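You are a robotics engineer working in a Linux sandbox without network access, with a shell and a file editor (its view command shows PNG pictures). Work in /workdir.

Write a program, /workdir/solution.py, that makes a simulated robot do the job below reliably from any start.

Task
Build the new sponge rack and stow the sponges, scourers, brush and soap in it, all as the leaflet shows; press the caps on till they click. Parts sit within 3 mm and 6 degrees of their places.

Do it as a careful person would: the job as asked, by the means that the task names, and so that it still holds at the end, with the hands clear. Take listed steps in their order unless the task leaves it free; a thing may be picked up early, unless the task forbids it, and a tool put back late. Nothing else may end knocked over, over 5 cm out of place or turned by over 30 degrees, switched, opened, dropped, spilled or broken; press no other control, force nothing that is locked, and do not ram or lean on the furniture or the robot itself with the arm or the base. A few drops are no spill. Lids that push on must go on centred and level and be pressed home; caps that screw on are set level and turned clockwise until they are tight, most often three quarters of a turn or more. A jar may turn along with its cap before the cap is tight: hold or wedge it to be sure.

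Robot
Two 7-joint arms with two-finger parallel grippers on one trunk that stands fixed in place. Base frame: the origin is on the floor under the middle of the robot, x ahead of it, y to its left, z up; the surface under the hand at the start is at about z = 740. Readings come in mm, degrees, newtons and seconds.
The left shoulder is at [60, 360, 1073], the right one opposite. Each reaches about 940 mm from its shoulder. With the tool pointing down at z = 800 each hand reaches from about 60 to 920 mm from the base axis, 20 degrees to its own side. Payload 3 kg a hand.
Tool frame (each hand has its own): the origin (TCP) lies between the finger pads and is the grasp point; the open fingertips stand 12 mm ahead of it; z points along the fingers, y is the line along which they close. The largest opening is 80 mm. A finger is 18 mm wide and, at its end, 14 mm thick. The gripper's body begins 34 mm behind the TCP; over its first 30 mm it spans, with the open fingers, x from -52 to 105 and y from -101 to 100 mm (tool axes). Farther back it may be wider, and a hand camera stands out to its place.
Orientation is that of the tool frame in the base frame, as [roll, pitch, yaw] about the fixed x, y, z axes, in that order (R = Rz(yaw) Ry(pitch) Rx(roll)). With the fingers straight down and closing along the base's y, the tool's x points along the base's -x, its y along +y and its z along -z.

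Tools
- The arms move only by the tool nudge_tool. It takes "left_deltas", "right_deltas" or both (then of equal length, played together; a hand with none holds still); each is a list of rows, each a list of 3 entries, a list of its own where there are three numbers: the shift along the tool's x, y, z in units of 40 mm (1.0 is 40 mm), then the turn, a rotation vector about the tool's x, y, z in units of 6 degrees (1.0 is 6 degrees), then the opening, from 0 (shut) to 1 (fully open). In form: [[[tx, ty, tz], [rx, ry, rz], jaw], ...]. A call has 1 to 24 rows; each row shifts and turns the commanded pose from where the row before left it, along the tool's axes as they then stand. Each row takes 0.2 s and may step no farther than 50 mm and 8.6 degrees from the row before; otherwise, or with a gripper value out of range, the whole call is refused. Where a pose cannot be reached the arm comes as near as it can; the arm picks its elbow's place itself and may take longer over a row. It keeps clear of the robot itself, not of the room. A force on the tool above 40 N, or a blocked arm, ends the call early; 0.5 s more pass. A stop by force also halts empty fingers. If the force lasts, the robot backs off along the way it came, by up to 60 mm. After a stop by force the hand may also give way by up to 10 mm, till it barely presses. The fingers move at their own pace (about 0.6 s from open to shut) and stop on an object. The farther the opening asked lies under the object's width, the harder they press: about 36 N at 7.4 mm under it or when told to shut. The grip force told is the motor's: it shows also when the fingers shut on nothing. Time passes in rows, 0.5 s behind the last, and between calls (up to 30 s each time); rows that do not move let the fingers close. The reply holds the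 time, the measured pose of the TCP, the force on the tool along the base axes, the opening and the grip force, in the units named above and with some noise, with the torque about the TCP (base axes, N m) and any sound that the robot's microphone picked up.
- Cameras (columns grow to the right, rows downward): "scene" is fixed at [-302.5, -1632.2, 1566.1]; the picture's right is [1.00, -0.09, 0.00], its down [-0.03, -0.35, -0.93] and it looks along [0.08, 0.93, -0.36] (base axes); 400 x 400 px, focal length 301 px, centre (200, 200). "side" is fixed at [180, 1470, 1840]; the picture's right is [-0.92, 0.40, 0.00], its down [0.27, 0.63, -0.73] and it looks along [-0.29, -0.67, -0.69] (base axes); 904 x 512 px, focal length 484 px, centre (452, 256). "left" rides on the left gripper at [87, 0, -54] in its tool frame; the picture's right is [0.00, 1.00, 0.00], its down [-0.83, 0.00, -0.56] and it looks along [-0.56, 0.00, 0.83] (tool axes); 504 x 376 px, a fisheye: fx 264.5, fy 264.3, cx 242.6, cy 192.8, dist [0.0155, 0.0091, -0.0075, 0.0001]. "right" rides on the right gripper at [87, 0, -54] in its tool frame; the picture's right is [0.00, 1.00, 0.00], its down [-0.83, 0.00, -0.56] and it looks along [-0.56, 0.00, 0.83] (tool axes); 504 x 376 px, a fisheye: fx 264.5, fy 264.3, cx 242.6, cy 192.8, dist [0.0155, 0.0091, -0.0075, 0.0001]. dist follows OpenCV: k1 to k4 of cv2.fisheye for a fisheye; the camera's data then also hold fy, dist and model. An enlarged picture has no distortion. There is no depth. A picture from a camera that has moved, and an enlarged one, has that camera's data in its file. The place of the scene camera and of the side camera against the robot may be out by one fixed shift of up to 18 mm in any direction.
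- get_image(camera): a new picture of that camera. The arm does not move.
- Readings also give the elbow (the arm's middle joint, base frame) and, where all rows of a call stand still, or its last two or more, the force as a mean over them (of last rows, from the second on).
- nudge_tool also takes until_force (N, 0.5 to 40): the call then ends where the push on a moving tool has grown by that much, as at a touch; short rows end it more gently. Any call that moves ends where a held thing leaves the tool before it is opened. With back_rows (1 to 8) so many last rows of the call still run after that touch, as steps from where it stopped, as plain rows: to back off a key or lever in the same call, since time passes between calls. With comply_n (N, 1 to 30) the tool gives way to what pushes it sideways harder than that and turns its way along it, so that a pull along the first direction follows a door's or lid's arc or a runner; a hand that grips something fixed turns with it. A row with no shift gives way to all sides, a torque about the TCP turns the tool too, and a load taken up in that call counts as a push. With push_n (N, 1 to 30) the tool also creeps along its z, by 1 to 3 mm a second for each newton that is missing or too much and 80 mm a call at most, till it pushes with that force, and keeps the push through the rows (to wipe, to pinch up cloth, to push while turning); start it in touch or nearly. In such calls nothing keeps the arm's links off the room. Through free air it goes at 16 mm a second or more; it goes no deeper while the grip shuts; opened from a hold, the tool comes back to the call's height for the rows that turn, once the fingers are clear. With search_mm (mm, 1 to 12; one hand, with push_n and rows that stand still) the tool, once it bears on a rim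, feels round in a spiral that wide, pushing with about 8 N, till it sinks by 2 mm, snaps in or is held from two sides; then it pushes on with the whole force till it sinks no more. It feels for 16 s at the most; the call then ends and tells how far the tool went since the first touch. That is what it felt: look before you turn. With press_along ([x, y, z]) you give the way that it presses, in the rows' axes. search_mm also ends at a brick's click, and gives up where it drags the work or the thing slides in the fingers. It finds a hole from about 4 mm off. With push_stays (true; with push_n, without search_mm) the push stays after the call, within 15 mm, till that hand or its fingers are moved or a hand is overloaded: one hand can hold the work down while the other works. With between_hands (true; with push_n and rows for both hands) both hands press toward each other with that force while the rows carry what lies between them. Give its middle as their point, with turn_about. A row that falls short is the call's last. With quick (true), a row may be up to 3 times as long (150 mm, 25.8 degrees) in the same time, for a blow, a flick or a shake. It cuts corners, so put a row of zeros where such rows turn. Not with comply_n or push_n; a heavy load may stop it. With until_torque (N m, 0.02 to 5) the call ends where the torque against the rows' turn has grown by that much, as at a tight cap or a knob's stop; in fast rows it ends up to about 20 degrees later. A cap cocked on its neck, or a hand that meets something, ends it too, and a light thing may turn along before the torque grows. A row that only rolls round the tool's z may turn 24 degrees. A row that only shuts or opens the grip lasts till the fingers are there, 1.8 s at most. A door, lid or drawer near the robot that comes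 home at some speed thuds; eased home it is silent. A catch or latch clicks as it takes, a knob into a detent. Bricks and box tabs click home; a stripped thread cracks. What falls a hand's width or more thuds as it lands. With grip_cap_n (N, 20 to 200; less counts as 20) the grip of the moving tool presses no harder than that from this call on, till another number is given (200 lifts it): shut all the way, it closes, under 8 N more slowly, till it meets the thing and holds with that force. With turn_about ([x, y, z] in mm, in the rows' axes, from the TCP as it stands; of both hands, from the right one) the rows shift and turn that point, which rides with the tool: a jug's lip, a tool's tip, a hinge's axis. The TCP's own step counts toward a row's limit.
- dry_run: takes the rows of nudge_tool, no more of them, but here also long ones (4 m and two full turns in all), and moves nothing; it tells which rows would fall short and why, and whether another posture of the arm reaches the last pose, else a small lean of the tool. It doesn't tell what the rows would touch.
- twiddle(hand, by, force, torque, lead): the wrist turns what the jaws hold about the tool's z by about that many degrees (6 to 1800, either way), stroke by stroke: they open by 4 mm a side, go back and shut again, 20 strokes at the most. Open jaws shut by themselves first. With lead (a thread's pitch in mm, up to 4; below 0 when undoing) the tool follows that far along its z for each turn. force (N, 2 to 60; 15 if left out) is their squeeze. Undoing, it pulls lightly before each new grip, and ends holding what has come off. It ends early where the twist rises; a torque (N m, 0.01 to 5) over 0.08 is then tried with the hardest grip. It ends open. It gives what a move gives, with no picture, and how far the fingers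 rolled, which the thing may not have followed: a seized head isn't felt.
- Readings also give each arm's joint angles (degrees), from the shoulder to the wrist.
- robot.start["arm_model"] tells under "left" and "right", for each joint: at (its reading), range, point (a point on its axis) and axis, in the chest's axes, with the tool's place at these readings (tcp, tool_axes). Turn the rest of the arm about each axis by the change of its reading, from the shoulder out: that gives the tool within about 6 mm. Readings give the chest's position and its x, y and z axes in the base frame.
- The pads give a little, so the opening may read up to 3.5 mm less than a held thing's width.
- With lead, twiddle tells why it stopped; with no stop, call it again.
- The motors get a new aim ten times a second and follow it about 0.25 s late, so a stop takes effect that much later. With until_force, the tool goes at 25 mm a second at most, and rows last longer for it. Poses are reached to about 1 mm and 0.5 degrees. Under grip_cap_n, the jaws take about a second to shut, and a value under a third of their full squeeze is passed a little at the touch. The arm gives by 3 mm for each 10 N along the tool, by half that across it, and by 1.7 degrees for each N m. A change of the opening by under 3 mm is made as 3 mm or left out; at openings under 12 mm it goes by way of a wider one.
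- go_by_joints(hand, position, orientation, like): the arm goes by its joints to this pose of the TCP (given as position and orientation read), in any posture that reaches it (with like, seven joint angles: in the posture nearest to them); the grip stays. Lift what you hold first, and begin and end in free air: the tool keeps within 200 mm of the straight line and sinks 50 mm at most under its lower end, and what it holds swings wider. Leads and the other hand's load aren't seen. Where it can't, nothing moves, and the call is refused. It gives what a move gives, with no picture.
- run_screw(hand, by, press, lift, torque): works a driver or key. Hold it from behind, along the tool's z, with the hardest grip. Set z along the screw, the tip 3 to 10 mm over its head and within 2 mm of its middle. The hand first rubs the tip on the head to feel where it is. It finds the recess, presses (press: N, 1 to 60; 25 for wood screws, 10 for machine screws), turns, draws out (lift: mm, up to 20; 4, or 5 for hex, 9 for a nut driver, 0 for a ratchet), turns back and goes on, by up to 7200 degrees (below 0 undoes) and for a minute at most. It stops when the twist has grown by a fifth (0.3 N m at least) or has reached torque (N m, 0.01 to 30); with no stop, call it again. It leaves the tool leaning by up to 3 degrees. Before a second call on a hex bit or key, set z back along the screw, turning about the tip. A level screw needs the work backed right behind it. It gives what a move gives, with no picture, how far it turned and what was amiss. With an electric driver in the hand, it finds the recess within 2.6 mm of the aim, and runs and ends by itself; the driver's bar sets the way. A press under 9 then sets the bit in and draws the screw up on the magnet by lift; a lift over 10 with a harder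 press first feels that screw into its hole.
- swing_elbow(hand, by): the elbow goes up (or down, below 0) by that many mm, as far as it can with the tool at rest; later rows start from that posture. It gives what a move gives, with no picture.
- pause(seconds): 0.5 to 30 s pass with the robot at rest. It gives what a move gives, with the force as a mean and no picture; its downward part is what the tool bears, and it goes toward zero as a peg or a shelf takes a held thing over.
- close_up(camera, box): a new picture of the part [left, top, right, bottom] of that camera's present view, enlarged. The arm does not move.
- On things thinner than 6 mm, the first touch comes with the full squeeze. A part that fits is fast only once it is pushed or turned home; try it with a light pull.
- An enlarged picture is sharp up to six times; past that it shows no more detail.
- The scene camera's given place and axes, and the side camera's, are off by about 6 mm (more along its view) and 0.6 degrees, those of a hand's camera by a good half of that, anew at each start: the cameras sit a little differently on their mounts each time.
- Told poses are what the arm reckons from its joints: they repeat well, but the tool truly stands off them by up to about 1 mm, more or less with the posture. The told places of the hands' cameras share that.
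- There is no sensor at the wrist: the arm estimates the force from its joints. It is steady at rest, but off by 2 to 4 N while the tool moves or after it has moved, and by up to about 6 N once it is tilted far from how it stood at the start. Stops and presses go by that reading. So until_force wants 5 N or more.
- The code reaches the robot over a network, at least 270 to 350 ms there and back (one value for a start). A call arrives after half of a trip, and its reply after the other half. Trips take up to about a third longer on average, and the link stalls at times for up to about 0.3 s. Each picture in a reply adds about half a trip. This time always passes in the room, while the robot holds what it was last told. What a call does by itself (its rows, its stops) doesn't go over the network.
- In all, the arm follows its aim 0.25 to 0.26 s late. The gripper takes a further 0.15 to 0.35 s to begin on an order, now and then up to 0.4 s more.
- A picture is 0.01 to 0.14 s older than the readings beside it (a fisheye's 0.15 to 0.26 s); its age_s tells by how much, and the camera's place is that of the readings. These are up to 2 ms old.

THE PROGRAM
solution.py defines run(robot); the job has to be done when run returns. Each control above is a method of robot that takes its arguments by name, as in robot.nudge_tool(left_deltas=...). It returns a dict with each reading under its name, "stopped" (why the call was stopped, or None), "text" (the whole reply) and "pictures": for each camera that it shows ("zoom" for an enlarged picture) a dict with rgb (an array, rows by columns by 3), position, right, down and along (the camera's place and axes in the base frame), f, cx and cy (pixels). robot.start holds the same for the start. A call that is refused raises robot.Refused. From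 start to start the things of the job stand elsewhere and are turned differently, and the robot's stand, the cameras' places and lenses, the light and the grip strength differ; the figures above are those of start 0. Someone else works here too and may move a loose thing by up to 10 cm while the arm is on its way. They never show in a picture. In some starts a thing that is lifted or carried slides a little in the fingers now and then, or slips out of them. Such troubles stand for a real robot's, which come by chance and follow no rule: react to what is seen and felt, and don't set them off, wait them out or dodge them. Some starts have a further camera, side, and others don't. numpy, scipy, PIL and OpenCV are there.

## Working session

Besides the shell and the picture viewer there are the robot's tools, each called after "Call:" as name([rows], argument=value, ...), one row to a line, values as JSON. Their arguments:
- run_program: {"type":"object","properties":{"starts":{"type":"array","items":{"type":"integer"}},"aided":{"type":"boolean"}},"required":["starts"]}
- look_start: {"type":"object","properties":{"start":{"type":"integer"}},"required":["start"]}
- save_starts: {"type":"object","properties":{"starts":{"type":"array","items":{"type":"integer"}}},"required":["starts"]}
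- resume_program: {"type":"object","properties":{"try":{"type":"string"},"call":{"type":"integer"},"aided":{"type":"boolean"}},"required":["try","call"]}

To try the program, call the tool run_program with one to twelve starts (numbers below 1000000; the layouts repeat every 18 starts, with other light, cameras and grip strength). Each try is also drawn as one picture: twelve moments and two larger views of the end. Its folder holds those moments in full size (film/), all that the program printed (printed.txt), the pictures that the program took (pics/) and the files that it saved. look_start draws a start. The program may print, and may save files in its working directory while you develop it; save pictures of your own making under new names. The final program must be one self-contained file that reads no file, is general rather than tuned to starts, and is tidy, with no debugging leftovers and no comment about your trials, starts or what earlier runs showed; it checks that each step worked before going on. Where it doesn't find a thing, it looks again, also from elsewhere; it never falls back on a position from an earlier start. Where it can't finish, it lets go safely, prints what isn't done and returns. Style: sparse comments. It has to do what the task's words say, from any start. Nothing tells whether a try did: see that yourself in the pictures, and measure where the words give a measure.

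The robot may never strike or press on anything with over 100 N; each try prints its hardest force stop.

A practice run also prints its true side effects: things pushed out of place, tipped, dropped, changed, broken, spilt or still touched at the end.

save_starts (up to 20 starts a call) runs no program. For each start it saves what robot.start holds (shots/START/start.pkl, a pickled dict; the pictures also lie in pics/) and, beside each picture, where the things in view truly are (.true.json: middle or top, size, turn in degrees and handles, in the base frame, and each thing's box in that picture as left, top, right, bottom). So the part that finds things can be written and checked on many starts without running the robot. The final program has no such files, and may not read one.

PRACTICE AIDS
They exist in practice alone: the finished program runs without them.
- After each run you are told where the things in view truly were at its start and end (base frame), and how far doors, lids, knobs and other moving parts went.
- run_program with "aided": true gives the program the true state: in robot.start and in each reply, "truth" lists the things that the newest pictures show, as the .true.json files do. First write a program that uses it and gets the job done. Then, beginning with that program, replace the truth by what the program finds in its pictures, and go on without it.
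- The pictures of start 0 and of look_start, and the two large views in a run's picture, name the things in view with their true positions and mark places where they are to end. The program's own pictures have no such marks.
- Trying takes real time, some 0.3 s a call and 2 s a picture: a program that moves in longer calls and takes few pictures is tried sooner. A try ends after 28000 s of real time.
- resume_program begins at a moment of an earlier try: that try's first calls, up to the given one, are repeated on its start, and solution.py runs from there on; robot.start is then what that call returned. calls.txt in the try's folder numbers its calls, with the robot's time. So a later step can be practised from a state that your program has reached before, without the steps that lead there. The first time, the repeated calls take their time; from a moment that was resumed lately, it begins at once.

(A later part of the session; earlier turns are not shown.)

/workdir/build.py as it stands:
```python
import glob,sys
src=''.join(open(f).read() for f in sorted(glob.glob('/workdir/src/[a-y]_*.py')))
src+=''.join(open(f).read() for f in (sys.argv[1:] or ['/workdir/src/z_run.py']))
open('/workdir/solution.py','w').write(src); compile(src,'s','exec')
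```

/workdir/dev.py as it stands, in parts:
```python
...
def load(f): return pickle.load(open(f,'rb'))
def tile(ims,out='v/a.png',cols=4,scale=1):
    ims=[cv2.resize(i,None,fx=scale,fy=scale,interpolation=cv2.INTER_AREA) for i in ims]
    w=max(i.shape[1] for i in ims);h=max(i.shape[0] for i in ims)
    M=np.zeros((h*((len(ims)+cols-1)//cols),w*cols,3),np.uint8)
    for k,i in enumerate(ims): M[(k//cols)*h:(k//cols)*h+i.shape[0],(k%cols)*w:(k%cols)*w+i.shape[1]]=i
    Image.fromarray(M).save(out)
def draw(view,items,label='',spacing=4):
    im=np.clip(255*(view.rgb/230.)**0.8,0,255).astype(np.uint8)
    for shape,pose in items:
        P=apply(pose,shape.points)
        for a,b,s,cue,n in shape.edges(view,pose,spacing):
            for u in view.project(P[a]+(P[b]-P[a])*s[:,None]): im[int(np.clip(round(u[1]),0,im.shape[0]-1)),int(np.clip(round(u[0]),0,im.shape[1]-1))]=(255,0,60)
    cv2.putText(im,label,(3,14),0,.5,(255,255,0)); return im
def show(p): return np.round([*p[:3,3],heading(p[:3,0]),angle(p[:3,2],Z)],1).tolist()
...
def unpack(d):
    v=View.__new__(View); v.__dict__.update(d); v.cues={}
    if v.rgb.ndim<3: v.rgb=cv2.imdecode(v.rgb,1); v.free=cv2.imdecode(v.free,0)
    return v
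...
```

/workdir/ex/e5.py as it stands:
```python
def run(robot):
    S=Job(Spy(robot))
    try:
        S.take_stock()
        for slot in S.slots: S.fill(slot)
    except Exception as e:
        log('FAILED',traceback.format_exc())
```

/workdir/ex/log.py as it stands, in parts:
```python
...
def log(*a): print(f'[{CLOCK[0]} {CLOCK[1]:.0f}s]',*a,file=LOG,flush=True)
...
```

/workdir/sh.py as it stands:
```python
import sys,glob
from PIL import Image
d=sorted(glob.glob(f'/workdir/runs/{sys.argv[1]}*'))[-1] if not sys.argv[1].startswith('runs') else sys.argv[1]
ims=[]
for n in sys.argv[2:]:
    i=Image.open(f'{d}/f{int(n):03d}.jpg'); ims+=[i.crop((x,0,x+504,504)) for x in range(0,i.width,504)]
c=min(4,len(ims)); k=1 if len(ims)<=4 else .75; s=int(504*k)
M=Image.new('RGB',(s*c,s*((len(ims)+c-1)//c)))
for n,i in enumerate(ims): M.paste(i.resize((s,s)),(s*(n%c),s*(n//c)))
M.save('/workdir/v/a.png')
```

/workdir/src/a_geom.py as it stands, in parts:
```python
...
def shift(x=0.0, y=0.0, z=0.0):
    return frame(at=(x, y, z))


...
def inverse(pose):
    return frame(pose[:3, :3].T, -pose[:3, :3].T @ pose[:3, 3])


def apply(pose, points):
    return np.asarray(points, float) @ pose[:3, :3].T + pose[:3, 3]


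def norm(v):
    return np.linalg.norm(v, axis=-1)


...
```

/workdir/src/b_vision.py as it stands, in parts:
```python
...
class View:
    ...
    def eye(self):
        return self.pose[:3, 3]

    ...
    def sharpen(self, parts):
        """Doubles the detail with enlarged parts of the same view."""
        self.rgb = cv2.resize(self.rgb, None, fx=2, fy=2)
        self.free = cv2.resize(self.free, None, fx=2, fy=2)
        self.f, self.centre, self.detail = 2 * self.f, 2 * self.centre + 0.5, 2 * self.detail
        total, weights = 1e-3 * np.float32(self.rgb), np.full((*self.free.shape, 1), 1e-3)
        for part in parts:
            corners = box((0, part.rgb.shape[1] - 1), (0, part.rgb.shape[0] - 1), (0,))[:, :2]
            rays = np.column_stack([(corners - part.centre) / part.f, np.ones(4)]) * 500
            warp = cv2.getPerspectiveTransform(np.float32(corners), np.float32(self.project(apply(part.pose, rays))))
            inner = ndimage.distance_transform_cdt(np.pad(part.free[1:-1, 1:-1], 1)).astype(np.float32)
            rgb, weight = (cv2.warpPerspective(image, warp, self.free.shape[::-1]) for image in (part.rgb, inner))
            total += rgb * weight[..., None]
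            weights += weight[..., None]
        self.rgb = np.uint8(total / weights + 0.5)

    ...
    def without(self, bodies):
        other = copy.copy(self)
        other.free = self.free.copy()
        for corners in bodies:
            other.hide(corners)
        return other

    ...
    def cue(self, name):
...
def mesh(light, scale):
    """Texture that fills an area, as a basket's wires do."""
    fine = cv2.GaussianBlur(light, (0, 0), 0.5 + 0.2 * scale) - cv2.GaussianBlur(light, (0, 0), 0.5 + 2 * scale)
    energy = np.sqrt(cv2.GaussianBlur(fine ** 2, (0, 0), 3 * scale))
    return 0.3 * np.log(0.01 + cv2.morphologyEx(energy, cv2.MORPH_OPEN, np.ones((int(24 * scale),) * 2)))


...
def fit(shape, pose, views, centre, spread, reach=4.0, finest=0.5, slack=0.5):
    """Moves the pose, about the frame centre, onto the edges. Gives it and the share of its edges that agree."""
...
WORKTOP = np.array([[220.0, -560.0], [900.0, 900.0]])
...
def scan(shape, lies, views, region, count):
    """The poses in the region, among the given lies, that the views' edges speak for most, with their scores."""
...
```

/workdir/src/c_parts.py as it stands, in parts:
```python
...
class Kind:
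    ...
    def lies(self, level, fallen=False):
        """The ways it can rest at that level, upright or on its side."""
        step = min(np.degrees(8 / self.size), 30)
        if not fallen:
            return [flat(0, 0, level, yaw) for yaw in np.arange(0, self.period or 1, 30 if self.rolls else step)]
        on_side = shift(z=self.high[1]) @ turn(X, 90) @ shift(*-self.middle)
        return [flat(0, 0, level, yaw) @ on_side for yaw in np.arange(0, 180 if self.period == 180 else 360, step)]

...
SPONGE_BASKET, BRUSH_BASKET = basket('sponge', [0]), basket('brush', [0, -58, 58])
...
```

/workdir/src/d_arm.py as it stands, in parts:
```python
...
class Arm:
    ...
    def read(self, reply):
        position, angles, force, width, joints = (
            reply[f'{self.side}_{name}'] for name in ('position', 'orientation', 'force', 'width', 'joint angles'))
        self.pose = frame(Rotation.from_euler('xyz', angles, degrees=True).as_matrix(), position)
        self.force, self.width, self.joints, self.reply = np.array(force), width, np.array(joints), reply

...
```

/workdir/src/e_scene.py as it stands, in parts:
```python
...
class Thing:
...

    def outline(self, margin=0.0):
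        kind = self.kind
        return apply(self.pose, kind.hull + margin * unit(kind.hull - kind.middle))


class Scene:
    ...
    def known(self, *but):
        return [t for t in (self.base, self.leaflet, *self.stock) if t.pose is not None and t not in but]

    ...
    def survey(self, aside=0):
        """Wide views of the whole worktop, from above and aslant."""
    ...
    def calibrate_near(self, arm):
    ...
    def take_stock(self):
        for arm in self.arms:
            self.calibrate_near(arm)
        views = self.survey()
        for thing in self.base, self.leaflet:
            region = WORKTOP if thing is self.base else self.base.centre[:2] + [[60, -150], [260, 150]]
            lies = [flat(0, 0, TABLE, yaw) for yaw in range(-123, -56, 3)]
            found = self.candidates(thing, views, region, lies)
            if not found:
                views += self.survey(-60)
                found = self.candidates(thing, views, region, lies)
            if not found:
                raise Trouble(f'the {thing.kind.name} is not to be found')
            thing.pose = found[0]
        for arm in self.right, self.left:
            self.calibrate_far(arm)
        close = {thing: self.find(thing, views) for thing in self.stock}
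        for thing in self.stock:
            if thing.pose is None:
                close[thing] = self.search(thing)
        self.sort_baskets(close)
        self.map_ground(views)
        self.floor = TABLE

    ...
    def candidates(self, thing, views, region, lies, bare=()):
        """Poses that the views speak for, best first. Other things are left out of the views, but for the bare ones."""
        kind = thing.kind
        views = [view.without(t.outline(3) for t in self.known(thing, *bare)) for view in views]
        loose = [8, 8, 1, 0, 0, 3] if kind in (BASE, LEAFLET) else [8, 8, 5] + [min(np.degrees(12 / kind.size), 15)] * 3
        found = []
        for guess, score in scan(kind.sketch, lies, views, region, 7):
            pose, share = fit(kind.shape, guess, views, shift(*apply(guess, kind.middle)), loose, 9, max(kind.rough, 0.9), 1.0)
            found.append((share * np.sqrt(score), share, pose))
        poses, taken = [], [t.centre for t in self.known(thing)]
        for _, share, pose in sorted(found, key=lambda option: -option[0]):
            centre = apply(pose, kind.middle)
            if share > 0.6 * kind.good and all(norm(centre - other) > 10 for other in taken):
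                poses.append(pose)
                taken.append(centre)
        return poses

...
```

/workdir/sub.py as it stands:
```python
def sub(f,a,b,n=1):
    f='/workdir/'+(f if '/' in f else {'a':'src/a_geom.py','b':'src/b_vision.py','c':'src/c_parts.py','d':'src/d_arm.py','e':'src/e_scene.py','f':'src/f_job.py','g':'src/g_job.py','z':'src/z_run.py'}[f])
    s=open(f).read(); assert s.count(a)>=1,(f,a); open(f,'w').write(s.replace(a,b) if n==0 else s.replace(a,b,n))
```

Call:
run_program(starts=[0], aided=true)

```text
start 0: the program ran to its end; ended at 717 s after 424 calls; force stops 0; side effects: none; picture: runs/013_start0/film.png
truly, at the start (base frame, mm): rack base middle [569.0, 144.0, 753.0], turned -86.0 degrees; drip pan middle [357.0, 83.0, 758.0], turned 89.0 degrees; sponge basket middle [481.0, 395.0, 765.0], turned -3.0 degrees; brush basket middle [458.0, 589.0, 764.0], turned -164.0 degrees; short post middle [456.0, 195.0, 786.0], turned -90.0 degrees; tall post middle [456.0, 255.0, 804.0], turned -90.0 degrees; short post middle [456.0, 105.0, 786.0], turned -90.0 degrees; tall post middle [456.0, 45.0, 804.0], turned -90.0 degrees; yellow dish sponge middle [450.0, -100.0, 764.0], turned -87.0 degrees; green dish sponge middle [540.0, -220.0, 764.0], turned -92.0 degrees; red dish sponge middle [450.0, -220.0, 762.0], turned -88.0 degrees; blue dish sponge middle [540.0, -100.0, 761.0], turned -93.0 degrees; soap dispenser middle [688.0, -190.0, 791.0], turned 93.0 degrees; pot brush middle [326.0, -251.0, 773.0], turned 157.0 degrees; wire scourer middle [622.0, -66.0, 767.0], turned -147.0 degrees; wire scourer middle [715.0, -111.0, 757.0], turned -147.0 degrees
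truly, at the end (base frame, mm): rack base middle [569.0, 144.0, 753.0], turned -86.0 degrees; drip pan middle [357.0, 83.0, 758.0], turned 89.0 degrees; sponge basket middle [481.0, 395.0, 765.0], turned -3.0 degrees; brush basket middle [458.0, 589.0, 764.0], turned -164.0 degrees; short post middle [456.0, 195.0, 786.0], turned -90.0 degrees; tall post middle [456.0, 255.0, 804.0], turned -90.0 degrees; short post middle [456.0, 105.0, 786.0], turned -90.0 degrees; tall post middle [456.0, 45.0, 804.0], turned -90.0 degrees; yellow dish sponge middle [450.0, -100.0, 764.0], turned -87.0 degrees; green dish sponge middle [540.0, -220.0, 764.0], turned -92.0 degrees; red dish sponge middle [450.0, -220.0, 762.0], turned -88.0 degrees; blue dish sponge middle [540.0, -100.0, 761.0], turned -93.0 degrees; soap dispenser middle [688.0, -190.0, 791.0], turned 93.0 degrees; pot brush middle [326.0, -251.0, 773.0], turned 157.0 degrees; wire scourer middle [622.0, -66.0, 767.0], turned -147.0 degrees; wire scourer middle [715.0, -111.0, 757.0], turned -147.0 degrees
```

```bash
cd /workdir && cut -c1-200 runs/013_start0/log.txt | sed 's/^\[[0-9]* [0-9]*s\] *//' | head -120; tail -12 runs/013_start0/log.txt | cut -c1-250
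```

```text
cal left [3.2, 0.6, -6.5, -0.0, 0.0, -0.0] 0.80
cal right [0.4, 2.4, -7.4, -0.0, -0.0, 0.0] 0.75
cand base [[567.8, 142.8, 737.3, -86.4, 0.0], [379.6, 452.2, 740.8, -93.3, 0.0], [565.5, 181.1, 738.6, -86.5, 0.0]] 10s
cand leaflet [[696.4, 149.2, 737.9, -90.0, 0.0], [696.7, 249.7, 739.4, -90.1, 0.0], [692.0, 76.1, 741.1, -90.3, 0.0]] 7s
cal right [0.0, 0.0, 0.0, -0.6, 0.1, 0.1, -0.5, 1.5, 0.7, 0.0, 0.0, 0.2] 0.49
cal left [0.0, 0.0, 0.0, 0.1, 0.1, -0.0, -1.2, 0.0, 0.6, 0.0, 0.0, -0.2] 0.55
cand sponge basket [] 6s
cand brush basket [] 6s
cand yellow sponge [[450.4, -101.6, 749.9, 92.3, 4.7], [431.8, -85.5, 747.8, 3.2, 4.1], [464.3, -84.1, 747.0, 2.2, 4.6]] 2s
refine yellow sponge [450.3, -98.7, 750.1, 92.9, 0.0] 0.88 [0.9, 2.3, 0.3] f0
cand green sponge [[540.0, -220.8, 750.5, 89.1, 1.2], [523.6, -203.9, 750.7, -0.3, 0.5], [556.8, -204.4, 750.1, -1.3, 2.4]] 1s
refine green sponge [539.9, -219.3, 749.4, 88.9, 0.0] 0.89 [-0.1, 1.8, -1.1] f1
cand red sponge [[450.0, -221.5, 750.5, 91.5, 1.3], [465.4, -204.9, 749.5, 0.9, 2.2], [449.8, -211.6, 751.7, 91.3, 4.5]] 1s
refine red sponge [451.1, -220.3, 750.3, 91.6, 3.2] 0.97 [0.6, 1.2, -0.2] f2
cand blue sponge [[540.2, -101.5, 748.0, 86.2, 2.0], [521.0, -116.9, 749.6, -3.2, 2.7], [524.4, -83.7, 747.5, 176.1, 2.5]] 1s
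refine blue sponge [540.0, -100.2, 748.7, 86.4, 0.0] 0.94 [-0.0, 1.0, 0.6] f3
cand brush [[443.6, -126.4, 746.9, 0.6, 1.7], [326.9, -255.4, 747.7, 0.9, 6.8], [442.1, -112.2, 746.8, 0.6, 1.2]] 3s
refine brush [441.2, -134.4, 750.6, 0.6, 9.1] 0.14 [1.0, -5.8, 3.4] f4
refine brush [331.0, -251.4, 744.7, -0.2, 13.8] 0.84 [-0.0, 1.4, -3.5] f5
cand soap [[687.4, -190.7, 740.2, 94.1, 0.7], [374.2, 14.0, 768.2, 2.6, 92.9], [450.2, -124.9, 769.5, -128.5, 94.9]] 5s
refine soap [687.7, -190.4, 738.7, 94.1, 0.0] 0.77 [0.7, -0.2, -1.6] f6
cand cap [[376.3, -65.8, 747.1, -1.4, 4.2], [390.3, -318.6, 758.5, 174.7, 97.7], [382.9, -307.5, 759.2, -83.6, 101.3]] 4s
refine cap [377.3, -65.0, 748.1, -3.0, 0.0] 0.96 [0.4, 1.2, 1.0] f7
cand cap [[390.3, -318.6, 758.5, 174.7, 97.7], [382.9, -307.5, 759.2, -83.6, 101.3]] 4s
refine cap [390.0, -298.4, 749.0, 170.3, 90.0] 0.55 [-2.9, 0.7, -8.2] f8
cand scourer [[623.1, -68.9, 746.7, -2.9, 2.2], [710.3, -112.9, 745.4, 0.4, 4.6], [334.0, -253.1, 744.8, -0.4, 2.3]] 1s
refine scourer [622.3, -66.7, 745.6, -6.1, 0.0] 0.80 [-0.2, 2.1, -1.1] f9
cand scourer [[710.3, -112.9, 745.4, 0.4, 4.6], [334.0, -253.1, 744.8, -0.4, 2.3], [445.3, 559.2, 745.1, -0.5, 4.0]] 1s
refine scourer [716.3, -108.4, 740.2, -1.1, 17.5] 0.77 [3.3, 1.2, -5.9] f10
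cand drip pan [[356.6, 82.0, 749.0, 88.9, 4.4], [467.9, 394.5, 743.2, 177.6, 4.4], [524.5, 218.4, 740.7, 89.7, 5.0]] 4s
refine drip pan [355.9, 82.8, 750.4, 88.7, 0.9] 0.74 [-1.2, 0.8, 1.4] f11
cand tall post [[454.7, 252.9, 748.2, 1.4, 1.2], [454.8, 43.9, 747.5, -0.7, 0.5], [455.7, 197.0, 746.5, 2.1, 2.0]] 6s
refine tall post [455.9, 255.5, 748.8, 2.3, 0.0] 0.71 [1.1, 1.4, 0.6] f12
cand tall post [[454.8, 43.9, 747.5, -0.7, 0.5], [456.0, 196.8, 747.0, 0.8, 2.3], [455.2, 107.7, 744.7, 0.0, 3.7]] 6s
refine tall post [456.2, 45.5, 748.7, -2.9, 0.0] 0.74 [1.2, 1.2, 1.1] f13
cand short post [[455.4, 104.6, 747.0, 0.8, 0.2], [454.6, 195.3, 746.9, 1.0, 0.7], [453.8, 47.3, 747.3, -0.1, 1.8]] 5s
refine short post [455.8, 105.2, 748.7, 2.3, 0.0] 0.71 [0.6, 0.6, 1.7] f14
cand short post [[454.6, 195.3, 746.9, 1.0, 0.7], [453.8, 47.7, 747.6, -0.1, 2.3], [449.8, 246.9, 747.7, 0.5, 1.9]] 5s
refine short post [455.7, 195.4, 748.7, 1.3, 0.0] 0.73 [0.7, 0.3, 1.8] f15
SEARCH sponge basket
cand sponge basket [] 7s
cand sponge basket [] 6s
cand sponge basket [[738.6, 114.1, 744.6, 89.7, 9.9], [738.5, 82.3, 744.7, 89.7, 9.7], [738.9, 177.4, 743.7, 89.8, 9.9]] 8s
refine sponge basket [742.3, 115.0, 738.0, 90.0, 6.2] 0.16 [4.7, 0.7, -6.5] f16
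refine sponge basket [742.5, 82.7, 742.3, 90.1, 7.8] 0.13 [4.5, 0.1, -2.4] f17
refine sponge basket [743.4, 178.3, 745.0, 89.9, 13.2] 0.18 [3.7, 0.7, 1.1] f18
cand sponge basket [[738.6, 114.1, 744.6, 89.7, 9.9], [738.9, 177.4, 743.7, 89.8, 9.9]] 7s
refine sponge basket [743.3, 113.9, 744.4, 89.9, 13.2] 0.16 [3.9, -0.5, -0.4] f19
refine sponge basket [743.2, 177.3, 739.7, 89.5, 13.1] 0.14 [3.6, -0.1, -4.1] f20
cand sponge basket [[736.8, 175.4, 745.7, 89.7, 2.4], [735.7, 77.7, 747.9, 90.0, 0.4], [736.1, 111.7, 747.0, 89.7, 1.2]] 9s
refine sponge basket [738.1, 174.8, 744.0, 90.1, 3.3] 0.15 [1.0, -1.0, -1.7] f21
refine sponge basket [737.0, 78.7, 745.4, 89.9, 1.6] 0.13 [0.9, 0.8, -2.5] f22
refine sponge basket [739.1, 113.8, 742.2, 89.5, 1.9] 0.17 [2.7, 2.0, -4.8] f23
cand sponge basket [[736.8, 175.4, 745.7, 89.7, 2.4], [736.9, 142.8, 745.4, 89.5, 3.0], [735.7, 77.7, 747.9, 90.0, 0.4]] 8s
refine sponge basket [738.5, 174.5, 744.5, 90.6, 3.7] 0.13 [1.3, -1.5, -1.2] f24
refine sponge basket [741.2, 140.3, 740.1, 89.7, 3.8] 0.14 [3.9, -2.9, -5.3] f25
refine sponge basket [737.6, 78.6, 744.9, 90.0, 2.3] 0.13 [1.4, 0.7, -3.0] f26
TROUBLE in search the sponge basket is not to be found
FAILED Traceback (most recent call last):
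  File "solution.py", line 1579, in run
    S.take_stock()
    ~~~~~~~~~~~~^^
  File "solution.py", line 1520, in new
    try: r=old(*a,**k)
           ~~~^^^^^^^^
  File "solution.py", line 1037, in take_stock
    close[thing] = self.search(thing)
                   ~~~~~~~~~~~^^^^^^^
  File "solution.py", line 1520, in new
    try: r=old(*a,**k)
           ~~~^^^^^^^^
  File "solution.py", line 1124, in search
    raise Trouble(f'the {thing.kind.name} is not to be found')
<run_path>.Trouble: the sponge basket is not to be found

    try: r=old(*a,**k)
           ~~~^^^^^^^^
  File "solution.py", line 1037, in take_stock
    close[thing] = self.search(thing)
                   ~~~~~~~~~~~^^^^^^^
  File "solution.py", line 1520, in new
    try: r=old(*a,**k)
           ~~~^^^^^^^^
  File "solution.py", line 1124, in search
    raise Trouble(f'the {thing.kind.name} is not to be found')
<run_path>.Trouble: the sponge basket is not to be found
```

```bash
cd /workdir && cat > t8.py <<'E'
exec(open('dev.py').read())
d=load('runs/013_start0/survey.pkl'); V=[unpack(v) for v in d['views']]
print([(v.eye.round().tolist(),round(v.detail,2)) for v in V])
ims=[draw(V[k],[]) for k in (1,3,6,9)]
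for k in (1,3,6,9):
    c=V[k].cue('mesh'); print(np.percentile(c,[5,50,95])); ims.append(np.dstack([np.uint8(np.clip((c+1.4)*250,0,255))]*3))
tile(ims,'v/a.png',4,.45)
E
python t8.py; python sh.py 013 8 10 5 >/dev/null && cp v/a.png v/b.png && python t8.py >/dev/null
```

```text
[([474.0, -330.0, 1215.0], np.float64(1.63)), ([474.0, -149.0, 1215.0], np.float64(1.63)), ([474.0, 31.0, 1216.0], np.float64(1.63)), ([455.0, -9.0, 1169.0], np.float64(1.32)), ([456.0, -229.0, 1169.0], np.float64(1.33)), ([472.0, 692.0, 1215.0], np.float64(1.63)), ([472.0, 513.0, 1215.0], np.float64(1.64)), ([472.0, 333.0, 1215.0], np.float64(1.63)), ([472.0, 152.0, 1216.0], np.float64(1.63)), ([454.0, 192.0, 1168.0], np.float64(1.33)), ([454.0, 413.0, 1168.0], np.float64(1.33))]
[-1.3011714  -1.20253682 -0.91895473]
[-1.31028187 -1.2012974  -0.81857562]
[-1.31038058 -1.22202265 -0.61105007]
[-1.31380773 -1.16415787 -0.60996056]
```

View /workdir/v/a.png

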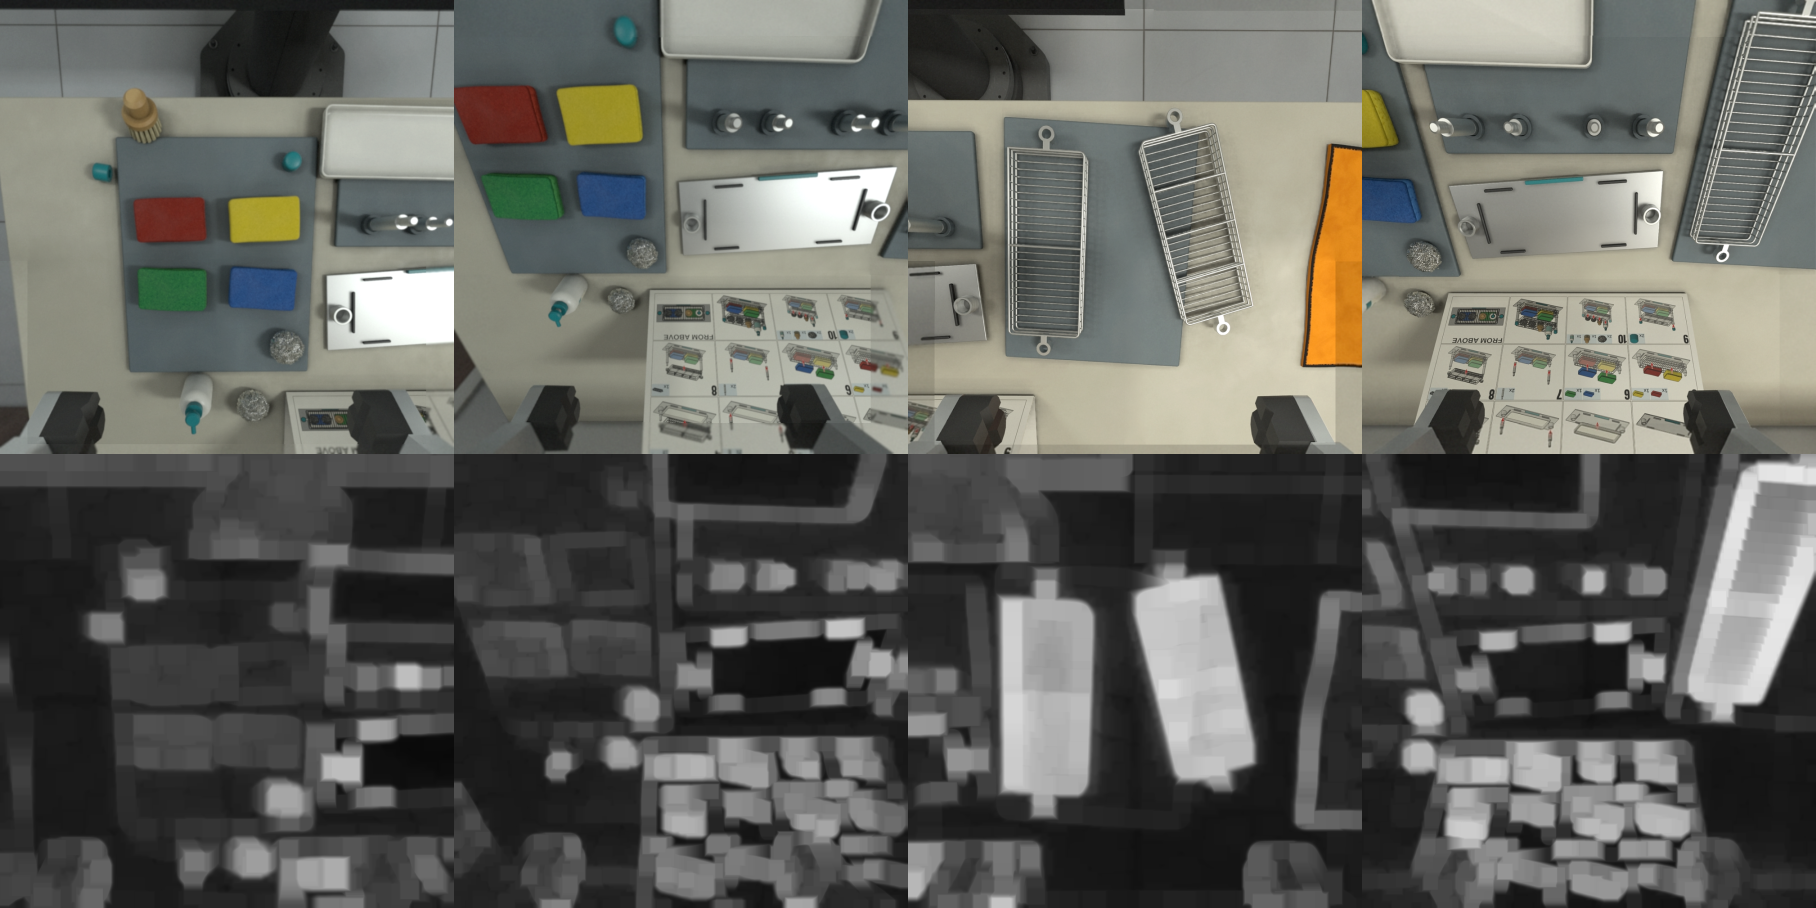

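View /workdir/v/b.png

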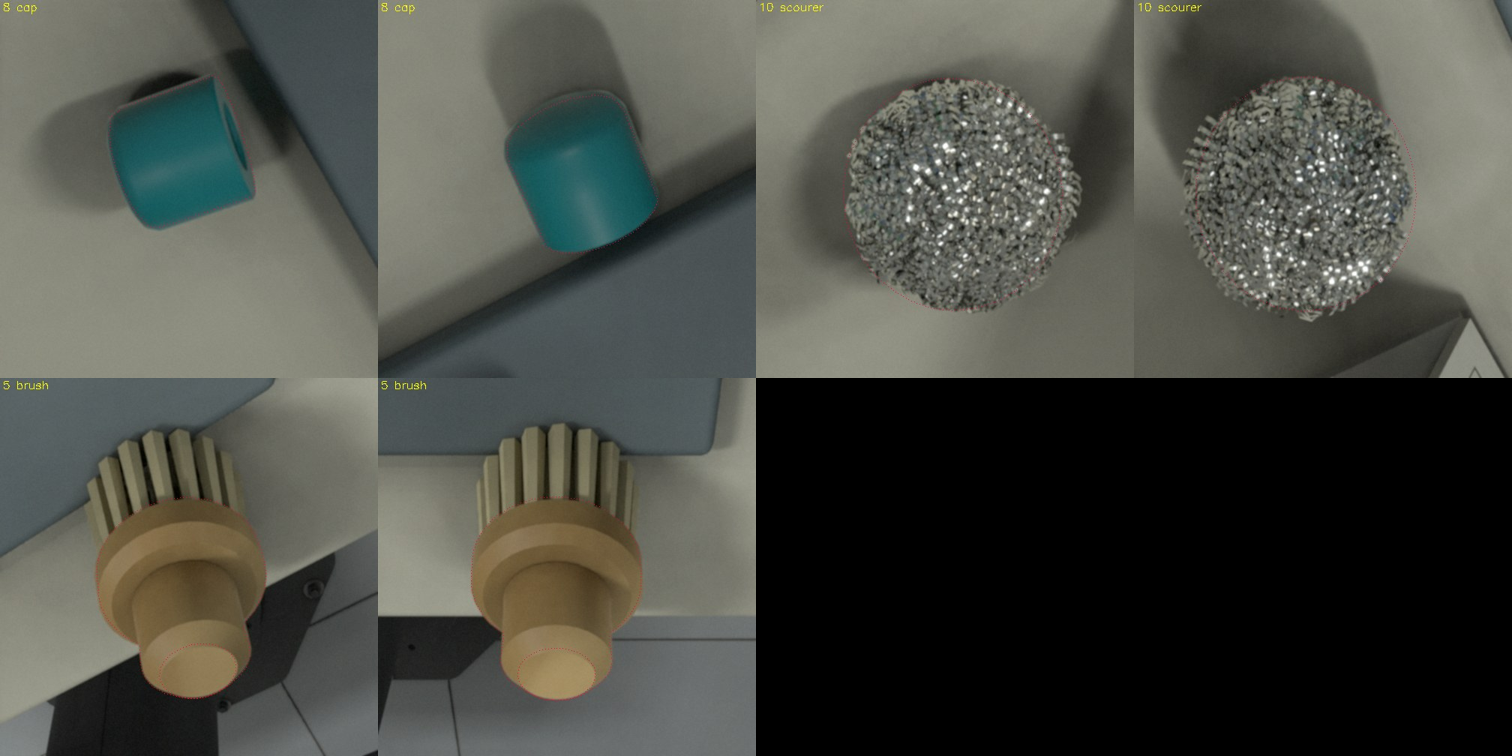

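```bash
cd /workdir && python - <<'E'
from sub import sub
sub('b','''    energy = np.sqrt(cv2.GaussianBlur(fine ** 2, (0, 0), 3 * scale))
    return 0.3 * np.log(0.01 + cv2.morphologyEx(energy, cv2.MORPH_OPEN, np.ones((int(24 * scale),) * 2)))
''','''    energy = cv2.resize(cv2.GaussianBlur(fine ** 2, (0, 0), 3 * scale), None, fx=0.5 / scale, fy=0.5 / scale)
    wide, narrow = (cv2.getStructuringElement(cv2.MORPH_ELLIPSE, (n, n)) for n in (19, 13))
    return cv2.resize(0.2 * np.log(4e-4 + cv2.dilate(cv2.erode(energy, wide), narrow)), light.shape[::-1])
''')
sub('b','''            total += rgb * weight[..., None]
''','''            gain = self.rgb[weight > 1].mean(0) / (rgb[weight > 1].mean(0) + 1e-3)
            total += rgb * gain * weight[..., None]
''')
sub('b','''self.rgb = np.uint8(total / weights + 0.5)''','''self.rgb = np.uint8(np.clip(total / weights + 0.5, 0, 255))''')
sub('b','''1e-3 * np.float32(self.rgb), np.full((*self.free.shape, 1), 1e-3)''','''8 * np.float32(self.rgb), np.full((*self.free.shape, 1), 8.0)''')
sub('e','''        views = [view.without(t.outline(3) for t in self.known(thing, *bare)) for view in views]
''','''        hidden = self.known(thing, *bare)
        views = [view.without(t.outline(4) for t in hidden) for view in views]
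''')
sub('e','''            if share > 0.6 * kind.good and all(norm(centre - other) > 10 for other in taken):''','''            apart = all(norm(centre - other) > 10 for other in taken) and not any(t.holds(centre) for t in hidden)
            if apart and share > 0.6 * kind.good:''')
sub('e','''    def outline(self''','''    def holds(self, point):
        local = apply(inverse(self.pose), point)
        return (local > self.kind.low - [0, 0, 12]).all() and (local < self.kind.high).all()

    def outline(self''')
sub('e','''        self.calibrate_near(arm)''','''        self.calibrate_near(arm)''')
E
cat > t8.py <<'E'
exec(open('dev.py').read())
d=load('runs/013_start0/survey.pkl'); V=[unpack(v) for v in d['views']]
k=SPONGE_BASKET
for p,sc in scan(k.sketch,k.lies(747),V,WORKTOP,5):
    q,sh=fit(k.shape,p,V,shift(*apply(p,k.middle)),[8,8,5,5,5,5],9,.9,1.)
    print(show(p),round(sc,2),show(q),round(sh,2))
E
time python t8.py
```

```text
[480.0, 396.0, 747.0, 177.9, 0.0] 1.83 [481.4, 395.2, 750.3, 176.7, 0.2] 0.79
[456.0, 588.0, 747.0, 15.9, 0.0] 1.58 [458.3, 587.0, 750.9, 15.5, 3.2] 0.55
[504.0, 602.0, 747.0, 15.9, 0.0] 0.69 [504.1, 600.2, 746.2, 15.3, 2.6] 0.28
[412.0, 468.0, 747.0, 89.0, 0.0] 0.5 [411.9, 469.4, 745.0, 88.1, 4.6] 0.3
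[406.0, 574.0, 747.0, 15.9, 0.0] 0.47 [402.6, 571.6, 752.7, 15.3, 2.9] 0.38
real	0m9.160s
user	0m10.246s
sys	0m0.458s
```

```bash
cd /workdir && python build.py ex/log.py ex/e5.py; cat > lg.sh <<'E'
#!/bin/bash
# lg.sh RUN [pattern]
f=$(ls -d /workdir/runs/$1 | tail -1)/log.txt
sed -E 's/^\[([0-9]*) [0-9]*s\] */\1 /; s/np\.float64//g; s/, /,/g; s/\.0([],])/\1/g' $f | grep -E "${2:-.}" | cut -c1-${3:-170}
E
chmod +x lg.sh
```

```text
(no output)
```

Call:
run_program(starts=[0], aided=true)

```text
start 0: the program ran to its end; ended at 1352 s after 650 calls; force stops 0; side effects: none; picture: runs/014_start0/film.png
truly, at the start (base frame, mm): rack base middle [569.0, 144.0, 753.0], turned -86.0 degrees; drip pan middle [357.0, 83.0, 758.0], turned 89.0 degrees; sponge basket middle [481.0, 395.0, 765.0], turned -3.0 degrees; brush basket middle [458.0, 589.0, 764.0], turned -164.0 degrees; short post middle [456.0, 195.0, 786.0], turned -90.0 degrees; tall post middle [456.0, 255.0, 804.0], turned -90.0 degrees; short post middle [456.0, 105.0, 786.0], turned -90.0 degrees; tall post middle [456.0, 45.0, 804.0], turned -90.0 degrees; yellow dish sponge middle [450.0, -100.0, 764.0], turned -87.0 degrees; green dish sponge middle [540.0, -220.0, 764.0], turned -92.0 degrees; red dish sponge middle [450.0, -220.0, 762.0], turned -88.0 degrees; blue dish sponge middle [540.0, -100.0, 761.0], turned -93.0 degrees; soap dispenser middle [688.0, -190.0, 791.0], turned 93.0 degrees; pot brush middle [326.0, -251.0, 773.0], turned 157.0 degrees; wire scourer middle [622.0, -66.0, 767.0], turned -147.0 degrees; wire scourer middle [715.0, -111.0, 757.0], turned -147.0 degrees
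truly, at the end (base frame, mm): rack base middle [569.0, 144.0, 753.0], turned -86.0 degrees; drip pan middle [569.0, 145.0, 755.0], turned -87.0 degrees; sponge basket middle [569.0, 144.0, 786.0], turned -86.0 degrees; brush basket middle [569.0, 145.0, 884.0], turned -86.0 degrees; short post middle [560.0, 278.0, 783.0], turned -73.0 degrees; tall post middle [560.0, 278.0, 855.0], turned -91.0 degrees; short post middle [578.0, 11.0, 783.0], turned -87.0 degrees; tall post middle [578.0, 11.0, 855.0], turned -84.0 degrees; yellow dish sponge middle [565.0, 201.0, 788.0], turned -86.0 degrees; green dish sponge middle [564.0, 202.0, 816.0], turned -87.0 degrees; red dish sponge middle [572.0, 86.0, 786.0], turned -86.0 degrees; blue dish sponge middle [572.0, 87.0, 809.0], turned -86.0 degrees; soap dispenser middle [688.0, -190.0, 791.0], turned 93.0 degrees; pot brush middle [326.0, -251.0, 773.0], turned 157.0 degrees; wire scourer middle [622.0, -66.0, 767.0], turned -147.0 degrees; wire scourer middle [715.0, -111.0, 757.0], turned -147.0 degrees
yellow sponge: the yellow sponge is no longer where it was
scourer: no hand can bring the scourer to its place
scourer: no hand can bring the scourer to its place
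scourer: no hand can bring the scourer to its place
scourer: no hand can bring the scourer to its place
scourer: no hand can bring the scourer to its place
scourer: no hand can bring the scourer to its place
scourer: no hand can bring the scourer to its place
scourer: no hand can bring the scourer to its place
```

```bash
cd /workdir && ./lg.sh '014*' | sed -n '/STOCK/,$p' | grep -vE "refine (base|short|tall)" | sed -n '1p;/plan yellow/,$p' | cut -c1-150 | head -150; ./lg.sh '014*' STOCK 2000 | grep -o "mats.*"
```

```text
178 STOCK [('base',[569.2,144.6,738.5,-86.4,0]),('leaflet',[696.2,149.3,738.1,-90.1,0]),('sponge basket',[480.4,395.3,750.2,176.6,0]),('brush basket',
308 plan yellow sponge left  slant 0->0 yaw -88->-87 grip [0,-0,25] open 73 goal [565.7,203,774,93.5,0] 0.2s
312 refine sponge basket [569.9,144.7,771,-86.6,0] 0.62 [0.7,-0.4,-0.2] f50
316 refine yellow sponge [450.2,-98.4,749.6,92.5,0] 0.85 [0.4,0.4,-0.4] f51
316 plan yellow sponge left  slant 0->0 yaw -88->-87 grip [0,-0,25] open 73 goal [566.4,202.6,774,93.4,0] 0.2s
319 refine yellow sponge [449.9,-98.4,749.7,92.7,0] 0.01 [-0.3,0,0.1] f52
319 TROUBLE in pick the yellow sponge is no longer where it was
319 RECOVER
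320 plan yellow sponge left  slant 0->0 yaw -88->-87 grip [0,-0,25] open 73 goal [566.4,202.6,774,93.4,0] 0.2s
324 refine sponge basket [569.2,144.6,770.9,-86.6,0] 0.62 [-0.7,-0.1,-0.1] f53
328 refine yellow sponge [450.2,-99.3,750.1,93.5,0] 0.02 [-0,-0.8,0.5] f54
328 SEARCH yellow sponge
340 cand yellow sponge [[424.4,-115.8,749.8,93.1,3.6],[424.9,-125.5,746.8,92.8,4.5],[406.8,-101.2,748.6,4.5,5.5]] 0s
344 refine yellow sponge [423.5,-115.1,750.1,93.3,0] 0.80 [-0.1,0.2,0.3] f55
344 plan yellow sponge left  slant 0->0 yaw -87->-87 grip [0,-0,25] open 73 goal [565.7,202.5,774,93.4,0] 0.2s
347 refine yellow sponge [424.1,-114.2,751,93.2,0] 0.99 [0.6,0.9,1] f56
347 refine yellow sponge [423.7,-114.8,750.4,93.3,0] 0.86 [-0.4,-0.6,-0.7] f57
350 fit yellow sponge 1.00 [0.1,0.3,0] [-0,-0,0.2] f58
351 left in row 2 (left hand): the held thing left the tool; the commanded pose i  [423.6,-114.9,775] [-1,-0.1,1.4] 40.7
352 picked width 40.7 3.3
353 fit yellow sponge 0.28 [0,-0.1,-0.5] [0.7,0,0] f59
355 fit yellow sponge 0.30 [0,-0,0.2] [0.1,-0,0] f60
358 release at [566,202.2,799,93.8,179.2] [-2.   0.3  5.3] width 40.8 thing [566,202.3,774.4,93.8,0.1]
366 refine yellow sponge [566.1,202,773.9,-86.4,0] 0.86 [0.1,-0.3,-0.4] f61
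366 SITS yellow sponge [0.3,-0.5,-0.1] 0.1 cpu 114
366 plan red sponge left  slant 0->0 yaw -88->-87 grip [0,-0,21] open 66 goal [572.7,86.7,774,93.4,0] 0.2s
370 refine sponge basket [569,145.3,771.1,-86.4,0] 0.52 [-0.2,0.7,0.2] f62
374 refine red sponge [450,-219.2,749.8,91.7,0] 0.92 [-0.4,0.2,0] f63
374 plan red sponge left  slant 0->0 yaw -88->-86 grip [0,-0,21] open 66 goal [572.6,87.4,774,93.6,0] 0.2s
377 refine red sponge [450.1,-218.6,750.6,91.6,0] 0.99 [0.1,0.6,0.8] f64
377 refine red sponge [450,-219,750.1,91.7,0] 0.94 [-0.1,-0.4,-0.5] f65
380 fit red sponge 0.94 [-0,0.2,0] [-0,-0,-0.1] f66
381 left in row 2 (left hand): the held thing left the tool; the commanded pose i  [450.5,-218.9,770.4] [-1.1,-0.7,1.4] 41.0
382 picked width 40.8 3.6
383 fit red sponge 0.19 [0,-0,0.2] [0,0,-0] f67
385 fit red sponge 0.18 [-0,0.1,-0.7] [-0.1,-0,0] f68
388 release at [572.6,86.8,794.1,93.9,180] [-0.7 -1.2  1.8] width 40.8 thing [572.6,86.9,773.8,93.9,0.1]
396 refine red sponge [569.8,86.6,774.6,-86.8,4] 0.91 [-2,-0.4,0.7] f69
396 SITS red sponge [-2,-0.9,0.5] 4.0 cpu 115
396 plan green sponge left  slant 0->0 yaw -91->-86 grip [0,-0,25] open 73 goal [565.3,203.2,802,93.6,0] 0.1s
400 refine sponge basket [568.2,144.8,771.1,-86.5,0] 0.56 [-0.8,-0.5,-0] f70
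404 refine green sponge [539.8,-219.4,750.1,88.6,0] 0.92 [-0.2,-0.4,0.9] f71
404 plan green sponge left  slant 0->0 yaw -91->-86 grip [0,-0,25] open 73 goal [564.6,202.7,802,93.5,0] 0.2s
407 refine green sponge [540.1,-218.3,750.5,88.2,0] 0.99 [0.3,1.1,0.4] f72
407 refine green sponge [539.9,-219,750,88.6,0] 0.87 [-0.2,-0.7,-0.5] f73
410 fit green sponge 0.89 [0.3,0.4,0.1] [-0,-0,-0.1] f74
411 left in row 3 (left hand): the held thing left the tool; the commanded pose i  [540.4,-218.8,775.2] [-0.8,-0.5,2.5] 40.8
412 picked width 40.7 3.1
413 fit green sponge 0.29 [-0.1,0,-0.7] [0.3,0.7,0] f75
415 fit green sponge 0.29 [0,-0.2,0.2] [0.6,0,0] f76
418 release at [563.8,203.1,826.7,93.5,178.9] [0.  0.1 0.4] width 40.8 thing [563.9,202.9,801.9,93.6,0.1]
426 refine green sponge [563.7,203,802.2,-85.8,0] 0.84 [-0.2,0.1,0.4] f77
426 SITS green sponge [-1,0.3,0.2] 0.7 cpu 117
426 plan blue sponge left  slant 10->10 yaw -94->-86 grip [-1,0,19] open 66 goal [571.8,86.9,798,93.5,0] 0.2s
430 refine sponge basket [568.7,144.8,770.3,-86.5,0.6] 0.49 [0.4,-0.1,-0.8] f78
435 refine blue sponge [540.5,-100.5,749.9,86,0] 0.92 [0.2,-0.8,0.1] f79
435 plan blue sponge left  slant 10->10 yaw -94->-86 grip [-1,0,19] open 66 goal [572.3,86.9,798,93.5,0] 0.2s
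438 refine blue sponge [540.2,-98.5,751.1,86,0] 0.91 [-0.3,2,1.2] f80
438 refine blue sponge [540.4,-99.9,749.8,86,0] 0.93 [0.2,-1.4,-1.3] f81
441 fit blue sponge 0.77 [-0.2,0.6,0.2] [0,0,-0.3] f82
443 picked width 41.2 3.7
444 fit blue sponge 0.20 [0,0.4,-1.4] [0,-0,-0.1] f83
446 fit blue sponge 0.19 [-0,0.1,-0.4] [0,-0,-0.1] f84
449 release at [572.2,84.8,818,93.5,169.9] [-0.6 -1.2  0. ] width 41.2 thing [572.1,87,797.4,93.4,0.2]
457 refine blue sponge [571.6,87.7,797.2,-87.1,0] 0.89 [-0.5,0.7,-0.2] f85
457 SITS blue sponge [-0.8,0.9,-0.8] 0.7 cpu 119
457 plan tall post left  slant 0->0 yaw -13->-11 grip [-0,0,79] open 36 goal [560.5,277.9,801,3.8,0] 0.5s
465 plan tall post left  slant 0->0 yaw -12->-12 grip [-0,0,79] open 36 goal [559.7,278.2,801,3.3,0] 0.5s
471 fit tall post 0.58 [0.1,-0.1,0] [0,0,0] f90
474 picked width 15.0 35.9
475 fit tall post 0.70 [0,-0,0] [0.4,-0.2,-0] f91
477 fit tall post 0.92 [-0,-0,-0.5] [0.1,0.1,-0] f92
480 release at [558.8,278.7,880.7,168.1,179.6] [1.3 0.5 1.5] width 15.0 thing [559.1,278.6,799.7,3.1,0.1]
488 SITS tall post [-0.5,0.1,-0.5] 0.0 cpu 122
488 plan tall post left  slant 0->0 yaw -31->-27 grip [-0,0,79] open 36 goal [578.4,11.2,801,2.7,0] 0.6s
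497 plan tall post left  slant 0->0 yaw -33->-27 grip [-0,0,79] open 36 goal [577.6,10.9,801,3.1,0] 0.6s
503 fit tall post 0.54 [-0.3,-0.2,0] [0,-0,0] f98
505 picked width 15.0 35.7
506 fit tall post 0.57 [-0.2,-0.2,0.2] [-0.5,0.6,0] f99
508 fit tall post 0.84 [0,-0.1,0.1] [-0.1,-0.2,-0] f100
511 release at [578.6,11.2,879.9,153.3,179.5] [-1.7 -0.3  1.7] width 15.0 thing [578,11,800.4,3.3,0.3]
519 SITS tall post [-0.1,0.5,-0.5] 0.0 cpu 126
519 plan brush basket left  slant 7->0 yaw -255->-176 grip [-0,-0,26] open 22.4 goal [568.4,144.9,869,93.9,0] 0.2s
533 refine brush basket [457.4,588,749.8,15.5,6.4] 0.64 [0.3,-0.2,-0.1] f104
533 plan brush basket left  slant 6->0 yaw -255->-176 grip [-0,-0,26] open 22.4 goal [568.6,144.9,869,94,0] 0.2s
536 refine brush basket [458,587.2,751.4,15.4,6.3] 0.48 [0.7,-0.8,1.6] f105
536 refine brush basket [457.4,587.8,750.3,15.5,6.3] 0.55 [-0.6,0.6,-1.1] f106
539 fit brush basket 0.40 [1.3,-0.6,0.6] [-0,-0,-0.1] f107
541 picked width 2.5 35.7
542 fit brush basket 0.26 [0.1,-0,-0.3] [-0.2,-0.2,-0.1] f108
546 fit brush basket 0.39 [0.3,0.1,0.3] [0,0.3,-0.2] f109
549 left in row 14 (left hand): the force on the tool changed by as much as was a  [567.5,144.7,896.1] [-0.1,-0.1,0.2] 2.5
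549 release at [567.5,144.7,896.1,4.5,179.8] [-0.1 -0.1  0.2] width 2.5 thing [569,145,870.5,94.1,0.2]
558 refine brush basket [568.2,145.4,869.9,-86.1,0] 0.59 [-0.7,0.4,-0.7] f110
558 SITS brush basket [-0.4,0.4,0.9] 0.1 cpu 129
558 plan cap left  slant 0->0 yaw -56->-57 grip [-0,0,16] open 34 goal [559.3,278.6,899,3,0] 1.4s
566 refine cap [378,-64.1,749.6,4.7,0] 0.98 [-0.7,0.4,-0.4] f112
566 plan cap left  slant 0->0 yaw -55->-57 grip [-0,0,16] open 34 goal [559.5,278.6,899,2.5,0] 1.3s
569 refine cap [377.3,-63.5,751.1,3.3,0] 0.98 [-0.7,0.6,1.5] f113
569 refine cap [377.9,-64,750,3.4,0] 0.98 [0.6,-0.6,-1.1] f114
572 fit cap 0.68 [-0.1,-0.2,0] [-0,-0,-0] f115
574 picked width 20.8 36.0
575 fit cap 0.64 [-0.2,0.2,-0.2] [-0.1,-0.1,-0] f116
578 fit cap 0.47 [0.1,-0.1,0.8] [-0,-0,0] f117
581 release at [560.2,278.1,915.6,122.4,179.8] [-0.3 -0.7  6.3] width 20.8 thing [559.8,278.6,900.8,2.4,0.3]
589 refine cap [559.8,278.1,900,-88.8,0] 0.83 [-0,-0.6,-0.8] f118
589 SITS cap [0.3,-0.5,1] 0.0 cpu 134
589 plan cap right  slant 24->60 yaw 83->-64 grip [-1,7,15] open 34 goal [577.8,11.2,899,-161.4,0] 1.0s
602 refine cap [389.9,-298.7,748.9,-8.5,90] 0.66 [-1.7,0,-1.8] f120
602 plan cap right  slant 15->75 yaw 81->-65 grip [-1,8,13] open 29 goal [577.5,10.7,899,-161.5,0] 0.6s
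605 refine cap [390.2,-297.6,749.7,-11.3,90] 0.64 [-0.2,1.2,0.7] f121
605 refine cap [389.6,-298.9,750.1,-8.2,90] 0.54 [-0.1,-1.3,0.4] f122
608 fit cap 0.20 [-0.4,0.2,0] [0,0,-0] f123
610 picked width 20.9 35.2
611 fit cap 0.29 [-0,0,0.1] [-0,0,-0] f124
614 fit cap 0.40 [-0,0.2,0.3] [0.2,0.1,-0] f125
617 release at [580,3.6,913.1,115.9,105.4] [-0.1 -2.1  8.5] width 20.9 thing [577.1,10.4,900.1,-161.7,0.4]
626 refine cap [577.6,10,898.3,-84,0] 0.84 [0.6,-0.4,-1.8] f126
626 SITS cap [0.1,-0.7,-0.7] 0.0 cpu 138
626 plan scourer right  slant 12->0 yaw -81->-59 grip [-0,0,23] open 52 goal [574.1,58.6,872,18.9,0] 0.6s
636 refine brush basket [567.9,144.8,869.2,-86.1,0] 0.55 [-0.3,-0.5,-0.7] f127
642 refine scourer [718.9,-110.1,740.3,-4.5,21.4] 0.88 [0.1,-1.1,-1.5] f128
642 TROUBLE in plan no hand can bring the scourer to its place
642 RECOVER
643 TROUBLE in plan no hand can bring the scourer to its place
643 RECOVER
644 TROUBLE in plan no hand can bring the scourer to its place
644 RECOVER
645 TROUBLE in plan no hand can bring the scourer to its place
645 RECOVER
646 TROUBLE in plan no hand can bring the scourer to its place
646 RECOVER
647 TROUBLE in plan no hand can bring the scourer to its place
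647 RECOVER
648 TROUBLE in plan no hand can bring the scourer to its place
648 RECOVER
649 TROUBLE in plan no hand can bring the scourer to its place
649 RECOVER
650 FAILED Traceback (most recent call last):
  File "solution.py",line 1588,in run
    for slot in S.slots: S.fill(slot)
                         ~~~~~~^^^^^^
  File "solution.py",line 1501,in fill
    raise Trouble(f'the {slot.kind.name} is not in its place')
<run_path>.Trouble: the scourer is not in its place
mats [([483.1,456.4,750,86.6,0],[125,159]),([409,150,750,90,0],[150,73]),([505,-162,750,0,0],[159,130])] cpu 95
```

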